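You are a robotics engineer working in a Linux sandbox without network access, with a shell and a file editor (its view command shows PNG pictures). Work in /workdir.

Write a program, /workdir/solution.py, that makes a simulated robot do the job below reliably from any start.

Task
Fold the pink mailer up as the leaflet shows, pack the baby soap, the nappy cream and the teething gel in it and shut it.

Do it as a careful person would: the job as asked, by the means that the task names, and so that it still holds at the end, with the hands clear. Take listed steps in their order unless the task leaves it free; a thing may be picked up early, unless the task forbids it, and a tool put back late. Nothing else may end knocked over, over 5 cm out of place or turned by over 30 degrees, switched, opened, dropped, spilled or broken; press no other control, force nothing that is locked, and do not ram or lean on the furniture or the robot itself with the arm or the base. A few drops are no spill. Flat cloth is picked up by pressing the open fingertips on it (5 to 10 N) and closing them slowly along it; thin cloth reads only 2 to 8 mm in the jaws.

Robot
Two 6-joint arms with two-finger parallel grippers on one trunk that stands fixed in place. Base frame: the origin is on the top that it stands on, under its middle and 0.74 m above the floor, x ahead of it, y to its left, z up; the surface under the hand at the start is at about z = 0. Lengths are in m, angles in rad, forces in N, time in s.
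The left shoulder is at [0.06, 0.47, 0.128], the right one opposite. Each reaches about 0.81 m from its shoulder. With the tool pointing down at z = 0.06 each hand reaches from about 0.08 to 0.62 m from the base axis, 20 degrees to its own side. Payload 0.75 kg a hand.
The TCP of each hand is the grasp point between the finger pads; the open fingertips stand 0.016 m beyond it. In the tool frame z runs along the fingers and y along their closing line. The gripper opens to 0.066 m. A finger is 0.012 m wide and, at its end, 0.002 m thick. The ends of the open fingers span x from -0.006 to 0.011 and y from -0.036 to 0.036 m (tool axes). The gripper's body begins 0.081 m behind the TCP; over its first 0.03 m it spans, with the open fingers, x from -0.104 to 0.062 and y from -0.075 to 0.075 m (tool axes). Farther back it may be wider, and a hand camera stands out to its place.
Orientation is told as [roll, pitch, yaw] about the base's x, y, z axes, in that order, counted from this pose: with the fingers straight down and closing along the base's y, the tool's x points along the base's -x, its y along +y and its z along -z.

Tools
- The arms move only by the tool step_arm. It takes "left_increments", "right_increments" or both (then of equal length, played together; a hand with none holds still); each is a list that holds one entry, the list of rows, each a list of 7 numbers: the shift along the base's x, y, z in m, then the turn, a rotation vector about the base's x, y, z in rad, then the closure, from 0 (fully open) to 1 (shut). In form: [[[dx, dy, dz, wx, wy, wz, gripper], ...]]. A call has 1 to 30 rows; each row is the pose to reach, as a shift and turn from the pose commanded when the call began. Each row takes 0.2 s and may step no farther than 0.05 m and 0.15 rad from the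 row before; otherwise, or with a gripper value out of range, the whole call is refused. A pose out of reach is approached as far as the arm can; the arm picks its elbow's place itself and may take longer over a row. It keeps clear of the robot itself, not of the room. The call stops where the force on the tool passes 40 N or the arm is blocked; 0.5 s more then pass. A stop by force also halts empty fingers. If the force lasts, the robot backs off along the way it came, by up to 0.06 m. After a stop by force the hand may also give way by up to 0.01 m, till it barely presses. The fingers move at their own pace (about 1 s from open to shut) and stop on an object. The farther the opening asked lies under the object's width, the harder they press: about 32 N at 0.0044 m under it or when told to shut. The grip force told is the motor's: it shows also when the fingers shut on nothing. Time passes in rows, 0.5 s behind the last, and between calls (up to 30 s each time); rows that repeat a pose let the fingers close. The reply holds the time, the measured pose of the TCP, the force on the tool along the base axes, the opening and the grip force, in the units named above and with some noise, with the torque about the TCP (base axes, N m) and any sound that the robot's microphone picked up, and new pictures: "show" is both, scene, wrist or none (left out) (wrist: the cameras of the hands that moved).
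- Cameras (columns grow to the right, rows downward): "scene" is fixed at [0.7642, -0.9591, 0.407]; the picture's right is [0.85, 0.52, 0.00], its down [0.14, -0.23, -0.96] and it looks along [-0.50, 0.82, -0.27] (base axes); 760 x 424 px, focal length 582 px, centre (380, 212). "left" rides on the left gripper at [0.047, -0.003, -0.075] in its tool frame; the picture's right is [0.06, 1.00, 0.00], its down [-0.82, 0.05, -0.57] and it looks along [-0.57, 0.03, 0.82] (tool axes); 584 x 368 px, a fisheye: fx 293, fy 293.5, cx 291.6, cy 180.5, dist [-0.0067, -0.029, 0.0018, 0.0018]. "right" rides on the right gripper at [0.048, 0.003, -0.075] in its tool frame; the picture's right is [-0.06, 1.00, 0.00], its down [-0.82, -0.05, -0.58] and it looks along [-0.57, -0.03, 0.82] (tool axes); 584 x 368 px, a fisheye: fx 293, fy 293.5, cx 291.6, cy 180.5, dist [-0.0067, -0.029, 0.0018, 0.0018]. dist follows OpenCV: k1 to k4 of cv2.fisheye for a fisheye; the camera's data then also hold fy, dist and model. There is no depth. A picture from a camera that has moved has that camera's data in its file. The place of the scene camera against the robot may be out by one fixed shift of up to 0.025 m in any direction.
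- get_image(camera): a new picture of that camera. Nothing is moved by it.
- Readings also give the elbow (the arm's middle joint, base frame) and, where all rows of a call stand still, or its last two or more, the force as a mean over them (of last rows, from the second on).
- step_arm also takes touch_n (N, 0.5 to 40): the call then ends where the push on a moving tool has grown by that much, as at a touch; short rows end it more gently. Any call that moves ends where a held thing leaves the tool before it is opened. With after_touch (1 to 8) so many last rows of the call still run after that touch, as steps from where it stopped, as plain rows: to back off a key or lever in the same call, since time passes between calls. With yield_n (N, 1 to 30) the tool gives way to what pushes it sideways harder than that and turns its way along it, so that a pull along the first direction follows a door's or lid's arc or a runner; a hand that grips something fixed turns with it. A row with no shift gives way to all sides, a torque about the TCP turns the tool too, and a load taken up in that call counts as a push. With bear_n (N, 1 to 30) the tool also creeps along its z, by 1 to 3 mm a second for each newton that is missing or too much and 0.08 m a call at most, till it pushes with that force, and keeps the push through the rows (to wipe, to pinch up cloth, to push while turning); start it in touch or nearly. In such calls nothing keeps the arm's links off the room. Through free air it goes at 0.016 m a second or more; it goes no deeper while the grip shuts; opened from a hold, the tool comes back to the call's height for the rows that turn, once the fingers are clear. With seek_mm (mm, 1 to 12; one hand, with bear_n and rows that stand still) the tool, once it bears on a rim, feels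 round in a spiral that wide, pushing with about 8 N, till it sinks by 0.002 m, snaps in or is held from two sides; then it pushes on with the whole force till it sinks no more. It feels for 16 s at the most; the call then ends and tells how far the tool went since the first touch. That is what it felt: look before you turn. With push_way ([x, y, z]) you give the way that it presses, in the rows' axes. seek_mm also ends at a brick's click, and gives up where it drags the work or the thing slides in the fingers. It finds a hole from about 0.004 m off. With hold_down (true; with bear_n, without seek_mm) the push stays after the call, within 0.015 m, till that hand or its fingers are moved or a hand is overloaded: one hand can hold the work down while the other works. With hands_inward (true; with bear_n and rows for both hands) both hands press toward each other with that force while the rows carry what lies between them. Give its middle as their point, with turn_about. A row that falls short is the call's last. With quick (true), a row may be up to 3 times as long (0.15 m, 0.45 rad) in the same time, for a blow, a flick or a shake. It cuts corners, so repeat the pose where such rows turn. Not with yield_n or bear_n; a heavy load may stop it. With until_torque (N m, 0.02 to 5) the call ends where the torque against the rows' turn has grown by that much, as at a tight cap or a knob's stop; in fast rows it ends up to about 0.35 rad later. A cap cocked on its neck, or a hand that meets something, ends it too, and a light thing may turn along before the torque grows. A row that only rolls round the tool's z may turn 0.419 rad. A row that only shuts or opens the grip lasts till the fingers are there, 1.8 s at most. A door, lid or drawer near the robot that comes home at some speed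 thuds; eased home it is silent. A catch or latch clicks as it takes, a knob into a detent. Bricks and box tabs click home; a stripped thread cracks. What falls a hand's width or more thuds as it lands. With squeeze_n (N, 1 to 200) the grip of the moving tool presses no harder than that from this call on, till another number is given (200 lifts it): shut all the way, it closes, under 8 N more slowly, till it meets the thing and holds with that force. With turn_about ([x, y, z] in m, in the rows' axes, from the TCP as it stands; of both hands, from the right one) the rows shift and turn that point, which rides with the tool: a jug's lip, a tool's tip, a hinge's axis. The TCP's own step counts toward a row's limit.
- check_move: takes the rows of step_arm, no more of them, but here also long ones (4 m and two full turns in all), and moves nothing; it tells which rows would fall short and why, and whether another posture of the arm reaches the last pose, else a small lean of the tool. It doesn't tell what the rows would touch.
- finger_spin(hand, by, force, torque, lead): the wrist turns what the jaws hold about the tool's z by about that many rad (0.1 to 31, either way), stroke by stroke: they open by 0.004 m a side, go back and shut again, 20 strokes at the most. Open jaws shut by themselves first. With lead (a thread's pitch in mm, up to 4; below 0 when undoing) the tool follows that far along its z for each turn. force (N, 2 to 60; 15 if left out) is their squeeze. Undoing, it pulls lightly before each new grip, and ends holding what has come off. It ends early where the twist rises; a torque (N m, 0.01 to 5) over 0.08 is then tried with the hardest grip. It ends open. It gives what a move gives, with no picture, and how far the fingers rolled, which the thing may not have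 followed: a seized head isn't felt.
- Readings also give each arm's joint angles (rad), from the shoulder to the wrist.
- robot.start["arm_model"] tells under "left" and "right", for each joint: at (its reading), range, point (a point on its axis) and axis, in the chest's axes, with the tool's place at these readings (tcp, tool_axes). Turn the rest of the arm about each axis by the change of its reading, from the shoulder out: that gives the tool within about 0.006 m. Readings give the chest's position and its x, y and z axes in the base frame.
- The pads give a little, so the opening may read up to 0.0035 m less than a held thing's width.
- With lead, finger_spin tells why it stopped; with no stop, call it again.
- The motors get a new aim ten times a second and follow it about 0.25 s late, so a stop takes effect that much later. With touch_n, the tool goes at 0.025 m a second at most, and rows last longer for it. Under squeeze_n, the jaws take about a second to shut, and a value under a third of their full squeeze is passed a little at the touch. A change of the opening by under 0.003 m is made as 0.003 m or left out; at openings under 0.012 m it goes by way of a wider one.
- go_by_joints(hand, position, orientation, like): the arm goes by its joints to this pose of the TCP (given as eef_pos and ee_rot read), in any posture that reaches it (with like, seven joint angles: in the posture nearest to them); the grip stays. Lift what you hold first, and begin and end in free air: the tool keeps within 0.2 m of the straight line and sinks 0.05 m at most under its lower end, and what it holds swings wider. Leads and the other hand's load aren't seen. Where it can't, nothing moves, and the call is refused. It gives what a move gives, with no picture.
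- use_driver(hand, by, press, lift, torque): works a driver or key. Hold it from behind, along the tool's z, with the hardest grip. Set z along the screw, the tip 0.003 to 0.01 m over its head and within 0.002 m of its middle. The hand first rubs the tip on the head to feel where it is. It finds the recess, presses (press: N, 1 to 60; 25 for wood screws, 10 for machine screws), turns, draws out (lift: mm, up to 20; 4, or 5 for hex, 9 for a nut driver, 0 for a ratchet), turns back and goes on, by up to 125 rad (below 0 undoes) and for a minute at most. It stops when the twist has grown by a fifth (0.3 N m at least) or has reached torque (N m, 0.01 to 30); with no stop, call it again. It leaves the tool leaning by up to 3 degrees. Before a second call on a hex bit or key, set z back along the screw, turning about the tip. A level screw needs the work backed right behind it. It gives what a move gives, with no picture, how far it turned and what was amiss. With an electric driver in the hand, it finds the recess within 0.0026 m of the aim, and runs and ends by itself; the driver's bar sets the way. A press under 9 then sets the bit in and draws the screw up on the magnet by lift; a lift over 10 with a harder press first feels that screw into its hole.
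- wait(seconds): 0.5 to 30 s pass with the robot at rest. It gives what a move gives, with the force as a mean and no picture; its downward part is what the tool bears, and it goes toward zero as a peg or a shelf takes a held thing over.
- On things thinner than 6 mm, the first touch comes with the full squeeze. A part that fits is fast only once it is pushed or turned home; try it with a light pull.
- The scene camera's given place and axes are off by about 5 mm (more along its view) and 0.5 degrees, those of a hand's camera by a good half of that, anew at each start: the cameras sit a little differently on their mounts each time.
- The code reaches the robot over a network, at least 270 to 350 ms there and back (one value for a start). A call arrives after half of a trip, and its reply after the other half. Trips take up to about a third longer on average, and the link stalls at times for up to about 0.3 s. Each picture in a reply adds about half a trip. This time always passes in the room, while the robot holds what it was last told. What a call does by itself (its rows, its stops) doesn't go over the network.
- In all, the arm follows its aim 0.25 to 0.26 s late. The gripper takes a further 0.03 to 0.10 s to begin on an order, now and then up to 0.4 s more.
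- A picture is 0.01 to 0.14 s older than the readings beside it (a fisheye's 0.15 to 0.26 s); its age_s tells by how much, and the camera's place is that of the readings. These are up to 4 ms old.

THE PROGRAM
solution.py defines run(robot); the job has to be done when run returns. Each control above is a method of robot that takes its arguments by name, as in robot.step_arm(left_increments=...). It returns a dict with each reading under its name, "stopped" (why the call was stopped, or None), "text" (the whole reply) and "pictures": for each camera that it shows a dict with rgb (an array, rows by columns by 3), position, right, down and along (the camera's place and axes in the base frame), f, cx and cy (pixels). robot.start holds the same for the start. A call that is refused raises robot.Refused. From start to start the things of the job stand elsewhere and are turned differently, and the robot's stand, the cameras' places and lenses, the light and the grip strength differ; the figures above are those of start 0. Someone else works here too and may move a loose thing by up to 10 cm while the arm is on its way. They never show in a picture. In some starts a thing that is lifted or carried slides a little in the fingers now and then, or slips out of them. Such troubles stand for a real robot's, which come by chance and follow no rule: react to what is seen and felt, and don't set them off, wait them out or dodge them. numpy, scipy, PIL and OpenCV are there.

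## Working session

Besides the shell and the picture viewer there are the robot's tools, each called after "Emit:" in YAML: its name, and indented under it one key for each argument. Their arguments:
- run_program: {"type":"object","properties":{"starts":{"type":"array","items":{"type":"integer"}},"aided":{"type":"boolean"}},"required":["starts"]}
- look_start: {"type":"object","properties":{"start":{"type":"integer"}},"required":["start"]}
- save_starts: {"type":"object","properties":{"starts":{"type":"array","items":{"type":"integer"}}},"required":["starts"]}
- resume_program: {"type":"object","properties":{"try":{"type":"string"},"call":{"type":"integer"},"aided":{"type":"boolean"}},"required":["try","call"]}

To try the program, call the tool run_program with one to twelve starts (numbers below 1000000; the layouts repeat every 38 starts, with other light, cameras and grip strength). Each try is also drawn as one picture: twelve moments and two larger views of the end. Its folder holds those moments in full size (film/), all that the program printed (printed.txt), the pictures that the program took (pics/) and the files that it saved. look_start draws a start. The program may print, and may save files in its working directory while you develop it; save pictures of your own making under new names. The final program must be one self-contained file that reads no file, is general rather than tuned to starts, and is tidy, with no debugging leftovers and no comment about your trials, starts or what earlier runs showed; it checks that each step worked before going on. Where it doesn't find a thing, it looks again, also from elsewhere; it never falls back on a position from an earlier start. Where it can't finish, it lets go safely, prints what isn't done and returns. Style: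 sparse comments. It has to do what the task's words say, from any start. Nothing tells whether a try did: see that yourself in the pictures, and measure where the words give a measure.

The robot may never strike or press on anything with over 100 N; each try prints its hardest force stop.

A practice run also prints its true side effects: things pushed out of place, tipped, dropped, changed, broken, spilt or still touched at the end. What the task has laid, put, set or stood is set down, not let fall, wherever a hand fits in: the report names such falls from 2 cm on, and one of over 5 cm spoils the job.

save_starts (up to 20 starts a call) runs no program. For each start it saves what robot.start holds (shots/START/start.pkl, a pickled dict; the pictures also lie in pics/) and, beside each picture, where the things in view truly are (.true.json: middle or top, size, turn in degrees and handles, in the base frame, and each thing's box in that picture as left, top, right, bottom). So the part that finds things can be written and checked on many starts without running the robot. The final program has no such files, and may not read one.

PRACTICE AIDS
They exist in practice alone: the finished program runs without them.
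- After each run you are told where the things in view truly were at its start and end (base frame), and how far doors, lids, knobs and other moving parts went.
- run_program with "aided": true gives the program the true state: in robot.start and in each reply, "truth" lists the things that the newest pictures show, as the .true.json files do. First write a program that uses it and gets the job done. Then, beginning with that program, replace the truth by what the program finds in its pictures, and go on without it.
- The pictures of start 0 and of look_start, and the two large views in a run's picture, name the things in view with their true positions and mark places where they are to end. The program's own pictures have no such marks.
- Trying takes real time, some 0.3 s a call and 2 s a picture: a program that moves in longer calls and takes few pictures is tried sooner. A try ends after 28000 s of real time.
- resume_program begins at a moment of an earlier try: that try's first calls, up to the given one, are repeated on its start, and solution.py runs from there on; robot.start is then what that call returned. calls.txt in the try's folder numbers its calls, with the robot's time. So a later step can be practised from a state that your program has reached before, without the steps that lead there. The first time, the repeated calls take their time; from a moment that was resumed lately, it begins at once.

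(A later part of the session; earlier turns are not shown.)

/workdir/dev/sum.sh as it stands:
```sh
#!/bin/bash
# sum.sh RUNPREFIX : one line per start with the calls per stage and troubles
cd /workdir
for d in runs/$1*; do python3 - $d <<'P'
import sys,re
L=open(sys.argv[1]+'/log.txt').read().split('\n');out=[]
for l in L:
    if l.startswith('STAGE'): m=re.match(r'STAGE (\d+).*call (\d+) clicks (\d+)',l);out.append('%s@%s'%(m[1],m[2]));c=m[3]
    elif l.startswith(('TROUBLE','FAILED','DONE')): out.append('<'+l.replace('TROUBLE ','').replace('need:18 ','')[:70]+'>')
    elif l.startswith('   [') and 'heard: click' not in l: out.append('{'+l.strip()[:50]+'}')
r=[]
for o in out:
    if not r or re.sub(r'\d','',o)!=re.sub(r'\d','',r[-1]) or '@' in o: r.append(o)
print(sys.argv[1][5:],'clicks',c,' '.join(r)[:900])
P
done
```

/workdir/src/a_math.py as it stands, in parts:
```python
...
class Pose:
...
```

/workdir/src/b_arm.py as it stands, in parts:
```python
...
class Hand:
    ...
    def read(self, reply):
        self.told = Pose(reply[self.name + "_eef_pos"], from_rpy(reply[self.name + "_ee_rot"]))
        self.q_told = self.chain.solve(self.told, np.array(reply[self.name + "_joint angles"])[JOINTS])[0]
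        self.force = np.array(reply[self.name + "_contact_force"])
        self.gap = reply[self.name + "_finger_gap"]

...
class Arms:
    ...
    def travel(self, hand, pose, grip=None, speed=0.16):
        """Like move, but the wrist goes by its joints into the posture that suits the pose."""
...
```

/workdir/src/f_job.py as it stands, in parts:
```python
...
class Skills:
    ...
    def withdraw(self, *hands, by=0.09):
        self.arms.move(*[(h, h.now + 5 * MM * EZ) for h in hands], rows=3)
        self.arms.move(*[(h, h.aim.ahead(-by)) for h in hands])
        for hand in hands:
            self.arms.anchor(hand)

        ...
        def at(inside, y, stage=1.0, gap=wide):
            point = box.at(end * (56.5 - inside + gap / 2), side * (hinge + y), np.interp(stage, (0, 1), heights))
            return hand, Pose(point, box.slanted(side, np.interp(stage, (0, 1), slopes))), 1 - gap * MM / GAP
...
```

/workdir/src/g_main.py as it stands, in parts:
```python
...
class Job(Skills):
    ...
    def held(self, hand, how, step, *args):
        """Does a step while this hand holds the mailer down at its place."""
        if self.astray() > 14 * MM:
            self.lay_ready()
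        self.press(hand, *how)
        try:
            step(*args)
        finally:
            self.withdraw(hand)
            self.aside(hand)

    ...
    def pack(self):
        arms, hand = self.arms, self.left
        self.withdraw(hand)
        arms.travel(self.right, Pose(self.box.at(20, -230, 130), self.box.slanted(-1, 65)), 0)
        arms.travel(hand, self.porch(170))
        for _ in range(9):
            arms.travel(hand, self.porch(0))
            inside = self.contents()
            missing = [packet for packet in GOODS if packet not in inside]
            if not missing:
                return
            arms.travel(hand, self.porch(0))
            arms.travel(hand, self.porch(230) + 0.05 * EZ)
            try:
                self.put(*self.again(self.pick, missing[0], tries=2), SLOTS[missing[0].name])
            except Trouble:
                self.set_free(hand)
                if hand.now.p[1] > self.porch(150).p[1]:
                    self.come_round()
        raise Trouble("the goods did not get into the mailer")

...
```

```bash
cd /workdir && python3 - <<'F'
p='src/g_main.py';s=open(p).read()
a='''        self.withdraw(hand)
        arms.travel(self.right, Pose(self.box.at(20, -230'''
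assert a in s
s=s.replace(a,'''        arms.travel(self.right, Pose(self.box.at(20, -230''')
open(p,'w').write(s)
F
cat > dev/sub.py <<'F'
def sub(p,*pairs):
    p='/workdir/'+p;s=open(p).read()
    for a,b in pairs:
        assert a in s,(p,a)
        s=s.replace(a,b)
    open(p,'w').write(s)
def swap(p,first,nxt,text):
    p='/workdir/'+p;s=open(p).read();a=s.index(first);b=s.index(nxt,a+1)
    open(p,'w').write(s[:a]+text+s[b:])
F
```

```text
(no output)
```

Emit:
run_program:
  starts: [2,31,5,26]
  aided: true

```text
start 2: the program ran to its end; ended at 1252 s after 710 calls; force stops 0; side effects: none; picture: runs/056_start2/film.png
truly, at the start (base frame, m): pink mailer middle [0.207, -0.085, 0.002], turned 78.0 degrees; baby soap middle [0.199, 0.261, 0.014], turned 85.0 degrees; pink mailer inside top [0.203, -0.085, 0.003], turned 78.0 degrees; nappy cream middle [0.117, 0.268, 0.014], turned 85.0 degrees; teething gel middle [0.038, 0.276, 0.013], turned 85.0 degrees; gift tray middle [0.117, 0.268, 0.006], turned 85.0 degrees; pink mailer left front ear middle [0.266, -0.221, 0.002], turned to -0.0 degrees (shut 90.0, open 0.0); pink mailer left inner wall middle [0.166, -0.277, 0.002], turned to 0.0 degrees (shut 90.0, open 0.0); pink mailer left wall top middle [0.173, -0.245, 0.002], turned to 0.0 degrees (shut 90.0, open 0.0); pink mailer right inner wall middle [0.248, 0.106, 0.002], turned to 0.0 degrees (shut 90.0, open 0.0); pink mailer left outer wall middle [0.18, -0.212, 0.002], turned to -0.0 degrees (shut 90.0, open 0.0); pink mailer right wall top middle [0.241, 0.074, 0.002], turned to 0.0 degrees (shut 90.0, open 0.0); pink mailer front wall middle [0.292, -0.104, 0.002], turned to 0.0 degrees (shut 90.0, open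 0.0); pink mailer right outer wall middle [0.234, 0.041, 0.002], turned to -0.0 degrees (shut 90.0, open 0.0)
truly, at the end (base frame, m): pink mailer middle [0.253, 0.027, 0.002], turned 89.0 degrees; pink mailer inside top [0.249, 0.027, 0.003], turned 89.0 degrees; pink mailer right wall top middle [0.255, 0.122, 0.063], turned to 86.7 degrees (shut 90.0, open 0.0); pink mailer right outer wall middle [0.255, 0.125, 0.032], turned to 89.6 degrees (shut 90.0, open 0.0); pink mailer right inner wall middle [0.255, 0.118, 0.033], turned to 92.6 degrees (shut 90.0, open 0.0); pink mailer right lid wing middle [0.254, 0.113, 0.038], turned to 92.9 degrees (shut 90.0, open 0.0); pink mailer left wall top middle [0.251, -0.068, 0.063], turned to 87.6 degrees (shut 90.0, open 0.0); gift tray middle [0.118, 0.268, 0.006], turned 85.0 degrees; pink mailer left outer wall middle [0.251, -0.072, 0.032], turned to 89.6 degrees (shut 90.0, open 0.0); pink mailer left inner wall middle [0.251, -0.064, 0.033], turned to 91.7 degrees (shut 90.0, open 0.0); pink mailer left lid wing middle [0.25, -0.059, 0.038], turned to 93.4 degrees (shut 90.0, open 0.0); pink mailer lid middle [0.252, 0.027, 0.06], turned to 91.4 degrees (shut 90.0, open 0.0); pink mailer front wall middle [0.31, 0.026, 0.032], turned to 89.4 degrees (shut 90.0, open 0.0); pink mailer tuck flap middle [0.307, 0.026, 0.031], turned to 88.1 degrees (shut 90.0, open 0.0); pink mailer back wall middle [0.197, 0.028, 0.032], turned to 91.0 degrees (shut 90.0, open 0.0)
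truly, parts that move: pink mailer left front ear turns from 90 (shut) to 0 (open) degrees: -0 at the start, -69.7 to 172 on the way, 89.5 at the end; pink mailer left inner wall turns from 90 (shut) to 0 (open) degrees: 0 at the start, -0.1 to 101.6 on the way, 91.7 at the end; pink mailer left wall top turns from 90 (shut) to 0 (open) degrees: 0 at the start, -0.5 to 99.2 on the way, 87.6 at the end; pink mailer right inner wall turns from 90 (shut) to 0 (open) degrees: 0 at the start, 0 to 102.7 on the way, 92.6 at the end; pink mailer left outer wall turns from 90 (shut) to 0 (open) degrees: -0 at the start, -0.9 to 90.5 on the way, 89.6 at the end; pink mailer right wall top turns from 90 (shut) to 0 (open) degrees: 0 at the start, -0.6 to 98.2 on the way, 86.7 at the end; pink mailer front wall turns from 90 (shut) to 0 (open) degrees: 0 at the start, 0 to 158.2 on the way, 89.4 at the end; pink mailer right outer wall turns from 90 (shut) to 0 (open) degrees: -0 at the start, -0.9 to 90.5 on the way, 89.6 at the end

start 31: the program ran to its end; ended at 1678 s after 899 calls; force stops 0; side effects: none; picture: runs/056_start31/film.png
truly, at the start (base frame, m): pink mailer middle [0.193, -0.059, 0.002], turned 128.0 degrees; baby soap middle [0.162, 0.242, 0.014], turned 91.0 degrees; pink mailer inside top [0.19, -0.061, 0.003], turned 128.0 degrees; nappy cream middle [0.08, 0.24, 0.014], turned 91.0 degrees; teething gel middle [0.0, 0.238, 0.013], turned 91.0 degrees; pink mailer left inner wall middle [0.314, -0.213, 0.002], turned to 0.0 degrees (shut 90.0, open 0.0); pink mailer left wall top middle [0.293, -0.187, 0.002], turned to 0.0 degrees (shut 90.0, open 0.0); pink mailer left back ear middle [0.199, -0.206, 0.002], turned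 to 0.0 degrees (shut 90.0, open 0.0); pink mailer left outer wall middle [0.272, -0.16, 0.002], turned to -0.0 degrees (shut 90.0, open 0.0); pink mailer left lid wing middle [0.124, -0.252, 0.002], turned to 0.0 degrees (shut 90.0, open 0.0); gift tray middle [0.08, 0.24, 0.006], turned 91.0 degrees; pink mailer left front ear middle [0.334, -0.1, 0.002], turned to -0.0 degrees (shut 90.0, open 0.0); pink mailer right front ear middle [0.186, 0.088, 0.002], turned to -0.0 degrees (shut 90.0, open 0.0)
truly, at the end (base frame, m): pink mailer middle [0.262, 0.004, 0.002], turned 91.0 degrees; baby soap middle [0.257, 0.003, 0.013], turned 1.0 degrees; nappy cream middle [0.259, 0.054, 0.013], turned 179.0 degrees; teething gel middle [0.262, -0.053, 0.012], turned -178.0 degrees; pink mailer right lid wing middle [0.262, 0.09, 0.083], turned to 92.8 degrees (shut 90.0, open 0.0); pink mailer right wall top middle [0.26, 0.099, 0.062], turned to 94.5 degrees (shut 90.0, open 0.0); pink mailer left lid wing middle [0.265, -0.082, 0.083], turned to 93.6 degrees (shut 90.0, open 0.0); pink mailer left wall top middle [0.264, -0.092, 0.063], turned to 82.9 degrees (shut 90.0, open 0.0); pink mailer right outer wall middle [0.26, 0.102, 0.032], turned to 89.6 degrees (shut 90.0, open 0.0); pink mailer left outer wall middle [0.264, -0.095, 0.032], turned to 89.6 degrees (shut 90.0, open 0.0); pink mailer left inner wall middle [0.264, -0.088, 0.033], turned to 96.4 degrees (shut 90.0, open 0.0); pink mailer tuck flap middle [0.314, 0.005, 0.125], turned to 63.6 degrees (shut 90.0, open 0.0); pink mailer lid middle [0.248, 0.003, 0.099], turned to 47.0 degrees (shut 90.0, open 0.0); pink mailer front wall middle [0.319, 0.005, 0.032], turned to 90.3 degrees (shut 90.0, open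 0.0); pink mailer back wall middle [0.206, 0.003, 0.032], turned to 91.2 degrees (shut 90.0, open 0.0); gift tray middle [0.08, 0.24, 0.006], turned 91.0 degrees
truly, parts that move: pink mailer left inner wall turns from 90 (shut) to 0 (open) degrees: 0 at the start, 0 to 103 on the way, 96.4 at the end; pink mailer left wall top turns from 90 (shut) to 0 (open) degrees: 0 at the start, -0.4 to 97.7 on the way, 82.9 at the end; pink mailer left back ear turns from 90 (shut) to 0 (open) degrees: 0 at the start, -31.1 to 172 on the way, 89.5 at the end; pink mailer left outer wall turns from 90 (shut) to 0 (open) degrees: -0 at the start, -0.4 to 90.4 on the way, 89.6 at the end; pink mailer left lid wing turns from 90 (shut) to 0 (open) degrees: 0 at the start, -29.8 to 172 on the way, 93.6 at the end; pink mailer left front ear turns from 90 (shut) to 0 (open) degrees: -0 at the start, -44.1 to 172 on the way, 89.5 at the end; pink mailer right front ear turns from 90 (shut) to 0 (open) degrees: -0 at the start, -44.1 to 172 on the way, 89.5 at the end; pink mailer front wall turns from 90 (shut) to 0 (open) degrees: 0 at the start, 0 to 151 on the way, 90.3 at the end

start 5: the program ran to its end; ended at 1328 s after 693 calls; force stops 0; side effects: none; picture: runs/056_start5/film.png
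truly, at the start (base frame, m): pink mailer middle [0.21, -0.025, 0.002], turned 126.0 degrees; baby soap middle [0.158, 0.283, 0.014], turned 105.0 degrees; pink mailer inside top [0.206, -0.027, 0.003], turned 126.0 degrees; nappy cream middle [0.079, 0.261, 0.014], turned 105.0 degrees; teething gel middle [0.002, 0.239, 0.013], turned 105.0 degrees; pink mailer front wall middle [0.279, 0.027, 0.002], turned to 0.0 degrees (shut 90.0, open 0.0); pink mailer left front ear middle [0.35, -0.07, 0.002], turned to -0.0 degrees (shut 90.0, open 0.0); pink mailer left outer wall middle [0.286, -0.129, 0.002], turned to -0.0 degrees (shut 90.0, open 0.0); pink mailer right front ear middle [0.207, 0.123, 0.002], turned to -0.0 degrees (shut 90.0, open 0.0); pink mailer left wall top middle [0.306, -0.156, 0.002], turned to 0.0 degrees (shut 90.0, open 0.0); pink mailer back wall middle [0.139, -0.077, 0.002], turned to -0.0 degrees (shut 90.0, open 0.0); pink mailer right outer wall middle [0.133, 0.079, 0.002], turned to -0.0 degrees (shut 90.0, open 0.0); pink mailer left inner wall middle [0.326, -0.183, 0.002], turned to 0.0 degrees (shut 90.0, open 0.0); pink mailer left back ear middle [0.212, -0.172, 0.002], turned to 0.0 degrees (shut 90.0, open 0.0); pink mailer right wall top middle [0.113, 0.106, 0.002], turned to 0.0 degrees (shut 90.0, open 0.0); pink mailer right back ear middle [0.069, 0.021, 0.002], turned to 0.0 degrees (shut 90.0, open 0.0)
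truly, at the end (base frame, m): pink mailer middle [0.254, 0.01, 0.002], turned 88.0 degrees; pink mailer inside top [0.25, 0.011, 0.003], turned 88.0 degrees; pink mailer right wall top middle [0.257, 0.106, 0.063], turned to 86.3 degrees (shut 90.0, open 0.0); pink mailer left wall top middle [0.25, -0.085, 0.063], turned to 81.9 degrees (shut 90.0, open 0.0); pink mailer right outer wall middle [0.257, 0.109, 0.032], turned to 89.6 degrees (shut 90.0, open 0.0); pink mailer right lid wing middle [0.258, 0.095, 0.042], turned to 95.8 degrees (shut 90.0, open 0.0); pink mailer right inner wall middle [0.257, 0.102, 0.033], turned to 93.0 degrees (shut 90.0, open 0.0); pink mailer left outer wall middle [0.25, -0.088, 0.032], turned to 89.6 degrees (shut 90.0, open 0.0); pink mailer left lid wing middle [0.251, -0.076, 0.041], turned to 92.4 degrees (shut 90.0, open 0.0); pink mailer left inner wall middle [0.25, -0.081, 0.034], turned to 97.4 degrees (shut 90.0, open 0.0); gift tray middle [0.079, 0.261, 0.006], turned 105.0 degrees; pink mailer lid middle [0.253, 0.01, 0.064], turned to 87.3 degrees (shut 90.0, open 0.0); pink mailer tuck flap middle [0.308, 0.008, 0.038], turned to 92.2 degrees (shut 90.0, open 0.0); pink mailer front wall middle [0.311, 0.008, 0.032], turned to 89.2 degrees (shut 90.0, open 0.0); pink mailer back wall middle [0.198, 0.013, 0.032], turned to 91.3 degrees (shut 90.0, open 0.0)
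truly, parts that move: pink mailer front wall turns from 90 (shut) to 0 (open) degrees: 0 at the start, 0 to 158.3 on the way, 89.2 at the end; pink mailer left front ear turns from 90 (shut) to 0 (open) degrees: -0 at the start, -69.1 to 172 on the way, 89.5 at the end; pink mailer left outer wall turns from 90 (shut) to 0 (open) degrees: -0 at the start, -0.2 to 90.4 on the way, 89.6 at the end; pink mailer right front ear turns from 90 (shut) to 0 (open) degrees: -0 at the start, -69.1 to 172 on the way, 89.5 at the end; pink mailer left wall top turns from 90 (shut) to 0 (open) degrees: 0 at the start, -0.7 to 98.4 on the way, 81.9 at the end; pink mailer back wall turns from 90 (shut) to 0 (open) degrees: -0 at the start, -0.1 to 150.1 on the way, 91.3 at the end; pink mailer right outer wall turns from 90 (shut) to 0 (open) degrees: -0 at the start, -1.2 to 90.4 on the way, 89.6 at the end; pink mailer left inner wall turns from 90 (shut) to 0 (open) degrees: 0 at the start, -0.1 to 101.8 on the way, 97.4 at the end

start 26: the program ran to its end; ended at 1227 s after 696 calls; force stops 0; side effects: none; picture: runs/056_start26/film.png
truly, at the start (base frame, m): pink mailer middle [0.214, -0.111, 0.002], turned 87.0 degrees; baby soap middle [0.204, 0.285, 0.014], turned 103.0 degrees; pink mailer inside top [0.21, -0.111, 0.003], turned 87.0 degrees; nappy cream middle [0.124, 0.267, 0.014], turned 103.0 degrees; teething gel middle [0.046, 0.249, 0.013], turned 103.0 degrees; pink mailer right front ear middle [0.306, 0.004, 0.002], turned to -0.0 degrees (shut 90.0, open 0.0); pink mailer right outer wall middle [0.221, 0.018, 0.002], turned to -0.0 degrees (shut 90.0, open 0.0); pink mailer right wall top middle [0.223, 0.052, 0.002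], turned to 0.0 degrees (shut 90.0, open 0.0); pink mailer front wall middle [0.3, -0.116, 0.002], turned to 0.0 degrees (shut 90.0, open 0.0); pink mailer right inner wall middle [0.225, 0.085, 0.002], turned to 0.0 degrees (shut 90.0, open 0.0); pink mailer right back ear middle [0.135, 0.014, 0.002], turned to 0.0 degrees (shut 90.0, open 0.0); pink mailer back wall middle [0.127, -0.106, 0.002], turned to -0.0 degrees (shut 90.0, open 0.0); pink mailer left front ear middle [0.292, -0.235, 0.002], turned to -0.0 degrees (shut 90.0, open 0.0); pink mailer left outer wall middle [0.206, -0.24, 0.002], turned to -0.0 degrees (shut 90.0, open 0.0); pink mailer right lid wing middle [0.047, 0.009, 0.002], turned to 0.0 degrees (shut 90.0, open 0.0); pink mailer lid middle [0.042, -0.101, 0.002], turned to -0.0 degrees (shut 90.0, open 0.0)
truly, at the end (base frame, m): pink mailer middle [0.252, 0.031, 0.002], turned 90.0 degrees; pink mailer inside top [0.248, 0.031, 0.003], turned 90.0 degrees; pink mailer right wall top middle [0.252, 0.126, 0.062], turned to 93.6 degrees (shut 90.0, open 0.0); pink mailer right outer wall middle [0.252, 0.13, 0.032], turned to 89.6 degrees (shut 90.0, open 0.0); pink mailer right lid wing middle [0.253, 0.116, 0.041], turned to 95.6 degrees (shut 90.0, open 0.0); gift tray middle [0.124, 0.267, 0.006], turned 103.0 degrees; pink mailer left wall top middle [0.251, -0.064, 0.063], turned to 88.4 degrees (shut 90.0, open 0.0); pink mailer left outer wall middle [0.251, -0.067, 0.032], turned to 89.5 degrees (shut 90.0, open 0.0); pink mailer left lid wing middle [0.252, -0.053, 0.041], turned to 95.9 degrees (shut 90.0, open 0.0); pink mailer lid middle [0.251, 0.031, 0.063], turned to 87.9 degrees (shut 90.0, open 0.0); pink mailer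 tuck flap middle [0.306, 0.031, 0.037], turned to 91.7 degrees (shut 90.0, open 0.0); pink mailer front wall middle [0.309, 0.031, 0.032], turned to 89.2 degrees (shut 90.0, open 0.0); pink mailer back wall middle [0.196, 0.032, 0.032], turned to 91.2 degrees (shut 90.0, open 0.0)
truly, parts that move: pink mailer right front ear turns from 90 (shut) to 0 (open) degrees: -0 at the start, -73.3 to 172 on the way, 89.5 at the end; pink mailer right outer wall turns from 90 (shut) to 0 (open) degrees: -0 at the start, -1.5 to 90.5 on the way, 89.6 at the end; pink mailer right wall top turns from 90 (shut) to 0 (open) degrees: 0 at the start, -0.7 to 99.2 on the way, 93.6 at the end; pink mailer front wall turns from 90 (shut) to 0 (open) degrees: 0 at the start, 0 to 159.5 on the way, 89.2 at the end; pink mailer right inner wall turns from 90 (shut) to 0 (open) degrees: 0 at the start, 0 to 102.1 on the way, 85.7 at the end; pink mailer right back ear turns from 90 (shut) to 0 (open) degrees: 0 at the start, -39 to 172 on the way, 89.5 at the end; pink mailer back wall turns from 90 (shut) to 0 (open) degrees: -0 at the start, -0.1 to 150.7 on the way, 91.2 at the end; pink mailer left front ear turns from 90 (shut) to 0 (open) degrees: -0 at the start, -73.3 to 172 on the way, 89.5 at the end
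```

```bash
cd /workdir && wc -l src/*.py && ls runs | tail -8 && bash dev/sum.sh 056
```

```text
   93 src/a_math.py
  246 src/b_arm.py
   47 src/c_cam.py
  122 src/d_box.py
  212 src/e_see.py
  249 src/f_job.py
  448 src/g_main.py
 1417 total
054_start7
055_start20
055_start7
056_start2
056_start26
056_start31
056_start5
999_dry
056_start2 clicks 4 0@0 1@38 2@136 3@175 4@270 5@322 6@357 7@390 8@429 9@472 10@533 11@568 12@670 <DONE>
056_start26 clicks 4 0@0 1@38 2@116 3@164 4@240 5@291 6@321 7@352 8@390 9@431 {[438] stopped in row 6 (left hand): the held thing} {[492] stopped in row 6 (right hand): the held thin} 10@497 11@533 <pick:342 the baby soap was not gripped> 12@649 {[679] stopped in row 2 (right hand): the held thin} <DONE>
056_start31 clicks 4 0@0 1@38 2@166 3@211 4@290 5@342 6@374 7@410 8@444 9@485 10@550 11@587 12@698 <the lid did not stay shut> <FAILED shut the lid >
056_start5 clicks 4 0@0 1@38 2@115 3@158 4@232 5@283 6@313 7@343 8@377 9@416 {[423] stopped in row 6 (left hand): the held thing} 10@476 11@512 12@606 <the lid did not stay shut> <DONE>
```

```bash
cd /workdir && cat src/g_main.py
```

```text
from f_job import *
#--
# Where the mailer is put for the stages of the work, so that the wrists reach.
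FOR_WALLS = on_table(0.303, -0.09, 12 * DEG)
FOR_LEFT_SIDE = on_table(0.3, -0.08, -14 * DEG)
FOR_LID = on_table(0.25, 0.025, 0)

# fingertips, fingers' way, camera's side; mirrored for the right hand
SURVEY = (((0.22, 0.13, 0.21), (-0.4, -0.3, -1), (-1, 0, 0)),
          ((0.20, 0.07, 0.09), (0, -0.6, -1), (0, -1, 0)),
          ((0.24, 0.17, 0.08), (-0.1, -1, -0.7), (-1, 0, 0.4)),
          ((0.16, -0.02, 0.09), (-0.2, -0.6, -1), (-1, 0.5, 0)),
          ((0.15, 0.15, 0.10), (0.1, -0.1, -1), (-1, 1, 0)),
          ((0.29, 0.00, 0.10), (0.1, -0.5, -1), (1, 0.6, 0)),
          ((0.32, 0.15, 0.10), (-0.3, -0.1, -1), (0.3, 1, 0)))
# Ways to hold the mailer down: the spot, the fingers' way, the camera's side, the closure.
ON_FLOOR = (-22, 55, 3), (0.2, -0.55, -1), EX, 1
ON_LID = (-150, 20, 3), (0, -0.5, -1), EY, 0.3
ON_LEFT_FLAP = (-5, 190, 3), (0, -0.5, -1), EY, 0
ON_RIGHT_FLAP = (-15, -190, 3), (0, 0.4, -1), -EY, 0.1
INSIDE = (8, 42, 3), (-0.15, -0.36, -1), -EX, 1
ON_LEFT_WALL = (17, 91.5, 63.5), (0, -0.8, -1), EY, 0.2, 22
SLOTS = {"teething gel": -53, "nappy cream": 53, "baby soap": 0}


class Job(Skills):
    def stages(self):
        left, right = self.left, self.right
        return (("find the mailer", self.survey),
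                ("lay the mailer ready", self.lay_ready),
                ("raise the front wall", lambda: self.again(self.held, left, ON_FLOOR, self.raise_front)),
                ("lift a wing of the lid", lambda: self.again(self.held, left, ON_LID, self.lift_wing)),
                ("raise the back wall", lambda: self.again(self.held, left, ON_LEFT_FLAP, self.raise_back)),
                ("turn in the right ears", lambda: self.again(self.held, left, ON_LEFT_FLAP, self.ears, right)),
                ("turn in the left ears", lambda: self.again(self.held, right, ON_RIGHT_FLAP, self.ears, left)),
                ("lock the right wall", lambda: self.again(self.held, left, INSIDE, self.side_wall, -1)),
                ("lock the left wall", self.left_wall),
                ("fold the wings", self.wings),
                ("fold the tuck flap", lambda: self.again(self.steadied, self.fold_tuck)),
                ("pack the goods", self.pack),
                ("shut the lid", self.shut))

    def again(self, step, *args, tries=3):
        for left in reversed(range(tries)):
            try:
                return step(*args)
            except Trouble:
                self.arms.play()
                if not left:
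                    raise
                for hand in self.arms.hands:
                    if hand.stopped:
                        self.set_free(hand)

    def held(self, hand, how, step, *args):
        """Does a step while this hand holds the mailer down at its place."""
        if self.astray() > 14 * MM:
            self.lay_ready()
        self.press(hand, *how)
        try:
            step(*args)
        finally:
            self.withdraw(hand)
            self.aside(hand)

    def aside(self, hand):
        self.arms.move((hand, Pose(self.box.at(15, 215 * hand.side, 110), hand.aim.rot)))

    def park(self, hand):
        self.arms.travel(hand, Pose((0.3, 0.3 * hand.side, 0.22), DOWN), 0)
        self.arms.play()

    def survey(self):
        for _ in range(3):
            pictures = []
            for hand in self.arms.hands:
                self.arms.anchor(hand)
                self.park(hand)
            for hand in self.arms.hands:
                for point, fingers, camera in np.array(SURVEY) * (1, hand.side, 1):
                    self.arms.travel(hand, Pose(point - 0.035 * EY, tool(fingers, camera)))
                    pictures.append(self.picture(hand))
                self.park(hand)
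            pictures.insert(1, pictures.pop(len(SURVEY)))
            guesses = [Mailer(on_table(x, y, yaw)) for x in (0.12, 0.18, 0.24, 0.3) for y in np.linspace(-0.21, 0.15, 7)
                       for yaw in np.linspace(-1.2, 1.2, 7)]
            self.box, counts = calibrate(pictures, search(pictures[:2], guesses, 0.02))
            if np.sort(counts[:, 0] / (counts[:, 1] + 10))[1] > 0.5:
                return
            for hand in self.arms.hands:
                hand.offsets, hand.base, hand.mount = np.zeros(6), np.zeros(3), np.zeros(6)
        raise Trouble("the flat mailer was not seen")

    def astray(self):
        ends = vec(0.1, 0.1, 0), vec(0.1, -0.1, 0), vec(-0.15, 0, 0)
        return np.abs(FOR_WALLS(ends) - self.box.pose(ends)).max()

    def lay_ready(self):
        for _ in range(6):
            if self.box.bend["back"] > 20:
                self.aside(self.right)
            self.slide(FOR_WALLS)
            self.look(self.right)
            if self.astray() < 5 * MM:
                return
        need(self.astray() < 14 * MM, "the mailer did not slide")

    def beside(self, hand, x, *loose):
        """Looks at the mailer from above one of its sides."""
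        side = hand.side
        self.arms.travel(hand, Pose(self.box.at(x, 185 * side, 115), self.box.tool((0, -0.55 * side, -0.9), (-1, 0, 0))), 0)
        self.look(hand, *loose)

    def raise_front(self):
        arms, hand, box = self.arms, self.right, self.box
        upright = box.tool((-0.35, 0, -1), (0, -1, 0))
        arms.travel(hand, Pose(box.at(105, -170, 90), box.tool((-0.5, 0.86, -0.45), (-1, -1, 0))), 0)
        self.look(hand, "front")
        if box.bend["front"] < 60:
            box.bend["front"] = max(box.bend["front"], 15)
            hold = self.pinch(hand, "front", 48, -60, 60, -EY, 0.05, 0)
            self.carry(hand, "front", hold, {"front": 90})
            arms.move((hand, hand.aim + box.way(-0.02, 0, 0), 0.3), rows=6)
        else:
            arms.travel(hand, Pose(box.at(72, -55, 100), upright), 0.3)
            arms.move((hand, Pose(box.at(66, -55, 52), upright)))
        self.crease(hand, "front", -55, lambda a: upright, 70, 0.045)
        arms.move((hand, hand.aim + 0.06 * EZ))
        self.beside(hand, 0, "front", "front ear+", "front ear-")
        need(box.bend["front"] > 82, "the front wall does not stand")

    def lift_wing(self):
        for _ in range(6):
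            self.beside(self.right, -175, "wing-")
            if self.box.bend["wing-"] > 30:
                return
            self.pry(self.right, "wing-", 51.4, 8)
        raise Trouble("the wing did not come up")

    def raise_back(self):
        if self.box.bend["back"] < 50:
            self.swing_lid()
        self.crease_back()

    def swing_lid(self):
        arms, hand, box = self.arms, self.right, self.box
        self.beside(hand, -175, "wing-")
        box.bend["wing-"] = 55
        hold = self.pinch(hand, "wing-", 34, -3, 5, -EX, 0.035, 0.15)
        self.carry(hand, "wing-", hold, {"back": 25})
        self.carry(hand, "wing-", hold, {"back": 90, "wing-": 0})
        self.carry(hand, "wing-", hold, {"back": 135, "wing-": -30})
        arms.go((hand, None), rows=10)
        self.carry(hand, "wing-", hold, {"back": 76, "wing-": 0})
        arms.move((hand, None, 0.1), rows=5)
        arms.move((hand, hand.aim.ahead(-0.06)))
        arms.move((hand, Pose(box.at(-110, -215, 110), box.tool((0.3, 0.3, -1), (-1, -0.3, 0)))))
        self.beside(hand, -140, "back", "back ear+", "back ear-", "wing-")
        need(box.bend["back"] > 50, "the back wall did not come up")

    def crease_back(self):
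        arms, hand, box = self.arms, self.right, self.box

        def rot(a):
            lean = np.interp(a, [65, 90, 135], [68, 56, 18]) * DEG
            return box.tool((np.sin(lean), 0, -np.cos(lean)), (0, -1, 0))
        corner = Pose(box.at(-160, -160, 80), box.tool((0.3, 0.3, -1), (-1, -0.3, 0)))
        arms.move((hand, corner, 1))
        arms.move((hand, Pose(box.at(-140, -50, 55), rot(0))))
        self.crease(hand, "back", -40, rot, 50)
        arms.move((hand, Pose(box.at(-120, -60, 55), rot(100))))
        arms.move((hand, corner))
        self.beside(hand, -140, "back", "back ear+", "back ear-")
        need(box.bend["back"] > 82, "the back wall does not stand")

    def ears(self, hand):
        self.aside(hand)
        for name in ("back ear", "front ear"):
            self.fold_flap(hand, name + SIGN[hand.side])

    def fold_flap(self, hand, name):
        box = self.box
        if box.bend[name] < 75:
            self.arms.travel(hand, Pose(box.at(0, 200 * hand.side, 100), box.slanted(hand.side, 60 if "ear" in name else 45)), 0)
            self.look(hand, name)
            self.flap(name)

    def lift_side(self, side):
        """Gets a finger under the flap's corner, which stands out over the table's edge, and bends the flap up."""
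        arms, box, outer = self.arms, self.box, "outer" + SIGN[side]
        arms.travel(*self.astride(side, 240, 30, 58, 64, 45))
        for x, y, z in ((45, 234, -7), (45, 215, -6), (45, 207, 8), (0, 200, 12), (0, 185, 16)):
            box.bend[outer] = max(0, 2 * z)
            arms.move(self.astride(side, y, z, 58, 64, x), speed=0.06, rows=3)
        for a in steps(12, 88, 8):
            box.bend[outer] = max(a, 32)
            arms.move(self.astride(side, *arc(74, a), 58, 64))
        arms.play()
        for a in steps(88, 40):
            box.bend[outer] = a
            arms.move(self.astride(side, *arc(80, a), 58, 64))
        arms.move(self.astride(side, 235, 60, 58, 64))
        arms.move(self.astride(side, 235, 95, 58, 64))

    def roll(self, side):
        arms, hand = self.arms, self.arms.hand(side)
        arms.travel(*self.astride(side, 235, 90, 58, 50))
        arms.move(self.astride(side, 235, 25, 58, 50))
        for a in steps(35, 88):
            self.box.bend["outer" + SIGN[side]] = a
            arms.move(self.astride(side, *arc(95, a) + (26.5, -42.4), 58, 50))
        for place in ((101, 52, 58, 50), (100, 52, 45, 49), (100, 52, 32, 48), (100, 51, 20, 46), (100, 48, 5, 44),
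                      (101, 37, 0, 38), (102, 25, 0, 38), (102, 12, 0, 38)):
            arms.move(self.astride(side, *place), rows=3)
        arms.play()
        self.box.bend.update({name + SIGN[side]: 90 for name in ("outer", "top", "inner")})
        arms.move(self.astride(side, 95, 12, 7), rows=4)
        arms.move((hand, None), rows=3)
        arms.go(self.astride(side, 95, 12), rows=3)
        if not 6 * MM < hand.gap < 11.5 * MM:
            self.let_go(side)
            arms.move(self.astride(side, 200, 110, 30, 50))
            self.box.bend.update({name + SIGN[side]: 45 for name in ("outer", "top", "inner")})
            raise Trouble("the inner wall did not go in")

    def side_wall(self, side):
        hand, box = self.arms.hand(side), self.box
        outer, top, inner = (name + SIGN[side] for name in ("outer", "top", "inner"))
        for _ in range(4):
            self.arms.travel(hand, Pose(box.at(25, 175 * side, 150), box.tool((-0.15, -0.3 * side, -1), (0, side, 0))), 0)
            self.look(hand, outer, *[name for name in (top, inner) if box.bend[name] > 10])
            if box.bend[outer] > 25:
                return self.roll(side)
            self.lift_side(side)
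        raise Trouble("the side wall did not come up")

    def left_wall(self):
        arms = self.arms
        arms.move((self.right, None, 0.75), rows=3)
        arms.move(self.astride(-1, 103.3, 35, 0, 16.5), speed=0.06)
        arms.settle(self.right)
        arms.go((self.right, None, 1), rows=4)
        self.shift(self.right, FOR_LEFT_SIDE)
        self.again(self.side_wall, 1)
        self.let_go(1)
        self.seat(1)

    def steadied(self, step, *args):
        """Does a step while the left hand bears on the left wall."""
        self.stand_by()
        self.look(self.left)
        self.press(self.left, *ON_LEFT_WALL)
        try:
            step(*args)
        finally:
            if self.left.now.p[2] < 0.09:
                self.withdraw(self.left)

    def stand_by(self):
        self.arms.travel(self.left, FOR_LID @ Pose((0.04, 0.18, 0.13), tool((0, -0.5, -1), EY)), 0)

    def wings(self):
        self.again(self.fold_flap, self.left, "wing+")
        self.arms.move((self.left, self.left.aim + self.box.way(0.05, 0.04, 0.02)))
        self.stand_by()
        self.shift(self.right, FOR_LID)
        self.let_go(-1)
        self.arms.move(self.astride(-1, 150, 100, 12, 33, 20))
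        self.again(self.steadied, self.right_wing)

    def right_wing(self):
        self.seat(-1)
        self.fold_flap(self.right, "wing-")

    def face_lid(self, *loose):
        self.arms.travel(self.right, Pose(self.box.at(-20, -165, 150), self.box.slanted(-1, 50)), 0)
        self.look(self.right, *loose)

    def fold_tuck(self):
        arms, hand = self.arms, self.right
        self.face_lid("tuck")
        hold = self.pinch(hand, "tuck", 28, -68, 100, EZ, 0.05, 0.3)
        if self.box.bend["lid"] > 15:
            self.carry(hand, "tuck", hold, {"tuck": 60, "lid": -18})
        self.carry(hand, "tuck", hold, {"tuck": 102, "lid": -4})
        arms.play()
        self.carry(hand, "tuck", hold, {"tuck": 46, "lid": -6})
        arms.move((hand, None, 0.6), rows=3)
        arms.move((hand, hand.aim.ahead(-0.06)))
        self.face_lid("lid", "tuck")
        need(self.box.bend["tuck"] > 25, "the tuck flap did not fold")

    def contents(self):
        box = self.box
        self.arms.travel(self.left, Pose(box.at(38, 15, 115), box.tool((-0.5, -0.15, -1), -EX)), 0)
        picture = self.look(self.left, views=[0])
        return [packet for packet in GOODS if any(map(box.holds, picture.spots(packet)))]

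    def porch(self, y):
        return Pose(self.box.at(70, y, 105), self.box.tool((-0.2, -0.2, -1), -EX))

    def seek(self, packet):
        """Looks for a packet over the table on the left, from one place after another."""
        hand, pictures = self.left, []
        for x, y, lean in ((0.24, 0.27, 0), (0.14, 0.27, 0), (0.08, 0.24, -0.2), (0.33, 0.24, -0.2), (0.25, 0.33, 0.2)):
            self.arms.travel(hand, Pose((x, y, 0.16), tool((-0.7, lean, -1), -EX)), 0)
            pictures.append(self.picture(hand))
            found = find_packet(pictures[-2:], packet) or find_packet(pictures[-1:], packet)
            if found and not self.box.holds(found.pose.p):
                return found
        raise Trouble(f"the {packet.name} was not seen")

    def grasp(self, packet):
        """The hand's pose for a packet, and that pose in the packet's frame."""
        hold = Pose((0.005, 0, max(0.007, packet.size[2] - 0.02)), tool((-0.2, 0, -1), -EX))

        def room(pose):
            tail = pose((-0.12, 0, -0.14))
            return min(np.max(np.abs(self.box.pose.inv()(tail)[:2]) - (0.08, 0.09)), np.hypot(*tail[:2]) - 0.05,
                       np.hypot(*(tail - self.left.chain.points[0])[:2]) - 0.1, 0.02) + 0.002 * pose.rot[1, 0]
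        return max((packet.pose @ on_table(0, 0, yaw) @ hold for yaw in (0, np.pi)), key=room), hold

    def pick(self, packet):
        arms, hand = self.arms, self.left
        packet = self.seek(packet)
        for _ in range(4):
            pose, _ = self.grasp(packet)
            arms.travel(hand, pose + (0.06 * EZ + 0.025 * pose.rot[:, 0]), 0)
            before, packet = packet, find_packet([self.picture(hand)], packet) or self.seek(packet)
            if np.linalg.norm(packet.pose.p - before.pose.p) < 8 * MM:
                break
        pose, hold = self.grasp(packet)
        arms.move((hand, pose + 0.025 * EZ, max(0, 1 - (packet.size[1] + 0.018) / GAP)), rows=3)
        arms.settle(hand, within=0.0015)
        arms.go((hand, pose + 0.008 * EZ), speed=0.04)
        if hand.force[2] < 15:
            arms.go((hand, pose), speed=0.04)
            arms.go((hand, None, 1), rows=4)
        if abs(hand.gap - packet.size[1] + 1.5 * MM) > 5 * MM:
            arms.move((hand, None, 0), rows=4)
            arms.go((hand, pose + 0.08 * EZ))
            raise Trouble(f"the {packet.name} was not gripped")
        arms.move((hand, pose + 0.04 * EZ), speed=0.06)
        return packet, hold

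    def come_round(self):
        """Brings the left hand round the open lid to the mailer's front."""
        arms, hand, aside = self.arms, self.left, self.porch(290) + -0.05 * EZ
        arms.move((hand, hand.aim + (aside.p - hand.aim.p) * EY))
        arms.move((hand, Pose(aside.p, hand.aim.rot)))
        arms.travel(hand, aside)
        arms.move((hand, self.porch(150) + -0.02 * EZ))

    def put(self, packet, hold, y):
        arms, hand, box = self.arms, self.left, self.box
        lean = np.clip(y / 53, -1, 1) * 0.2

        def over(x, z):
            return box.pose @ Pose(vec(x - 3, y, z + 3) * MM + abs(lean) * packet.size[1] / 2 * EZ, turn(EX * lean)) @ hold
        self.come_round()
        arms.move((hand, over(60, 75)))
        arms.play(carrying=True)
        self.look(hand, views=[0])
        need(hand.gap > packet.size[1] - 7 * MM, f"the {packet.name} slipped")
        for x, z in ((28, 73), (4, 64), (0, 45)):
            arms.move((hand, over(x, z)), speed=0.06)
        arms.play(carrying=True)
        self.land(hand, over(0, 0))
        arms.go((hand, None, 1 - (packet.size[1] + 0.008) / GAP), rows=4)
        for x, z in ((0, 45), (4, 64), (28, 85)):
            arms.move((hand, over(x, z)), speed=0.08)

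    def pack(self):
        arms, hand = self.arms, self.left
        arms.travel(self.right, Pose(self.box.at(20, -230, 130), self.box.slanted(-1, 65)), 0)
        arms.travel(hand, self.porch(170))
        for _ in range(9):
            arms.travel(hand, self.porch(0))
            inside = self.contents()
            missing = [packet for packet in GOODS if packet not in inside]
            if not missing:
                return
            arms.travel(hand, self.porch(0))
            arms.travel(hand, self.porch(230) + 0.05 * EZ)
            try:
                self.put(*self.again(self.pick, missing[0], tries=2), SLOTS[missing[0].name])
            except Trouble:
                self.set_free(hand)
                if hand.now.p[1] > self.porch(150).p[1]:
                    self.come_round()
        raise Trouble("the goods did not get into the mailer")

    def shut(self):
        self.arms.travel(self.left, self.porch(0))
        self.arms.travel(self.left, self.porch(170))
        self.again(self.steadied, self.close_lid, tries=4)
        for hand in self.arms.hands:
            self.park(hand)

    def close_lid(self):
        arms, hand, box = self.arms, self.right, self.box

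        def follow(*path):
            for lid, tuck in path:
                box.bend.update(lid=lid, tuck=tuck)
                arms.move(self.corner(lid, tuck), speed=0.06)
            arms.play()
        self.face_lid("lid", "tuck")
        if box.bend["lid"] > 15:
            self.fold_tuck()
        _, pose, grip, _ = self.corner(box.bend["lid"], 45, 0.035)
        arms.travel(hand, pose + box.way(0, -0.1, 0), grip)
        arms.move((hand, pose))
        follow((box.bend["lid"], 45), (12, 64), (20, 80), (30, 94), (40, 104), (50, 112))
        for _ in range(3):
            arms.settle(hand, within=0.002)
            follow((58, 114), (63, 114), (67, 112))
            if hand.now.p[2] < hand.aim.p[2] + 4 * MM:
                break
            box.pose += box.way(-4 * MM, 0, 0)
            follow((58, 114), (52, 113))
        else:
            follow((45, 90), (42, 60))
            arms.go((hand, hand.aim.ahead(-0.08)))
            raise Trouble("the tuck flap did not go in")
        follow((68, 95), (70, 75), (75, 66))
        self.withdraw(self.left)
        follow((80, 62), (93, 55))
        arms.move((hand, hand.aim + 0.02 * EZ), speed=0.02)
        arms.move((hand, hand.aim.ahead(-0.08)))
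        box.bend.update(lid=90, tuck=90)
        self.face_lid("lid", "tuck")
        need(box.bend["lid"] + box.bend["back"] > 175, "the lid did not stay shut")


def run(robot):
    job = Job(robot)
    stages = list(job.stages())
    try:
        while stages:
            stages[0][1]()
            del stages[0]
        print("The mailer is folded, packed and shut.")
    except (Trouble, robot.Refused) as trouble:
        print(f"Stopped because {trouble}. Not done:", ", ".join(name for name, _ in stages))
        for hand in job.arms.hands:
            with suppress(Trouble, robot.Refused):
                job.set_free(hand)
```

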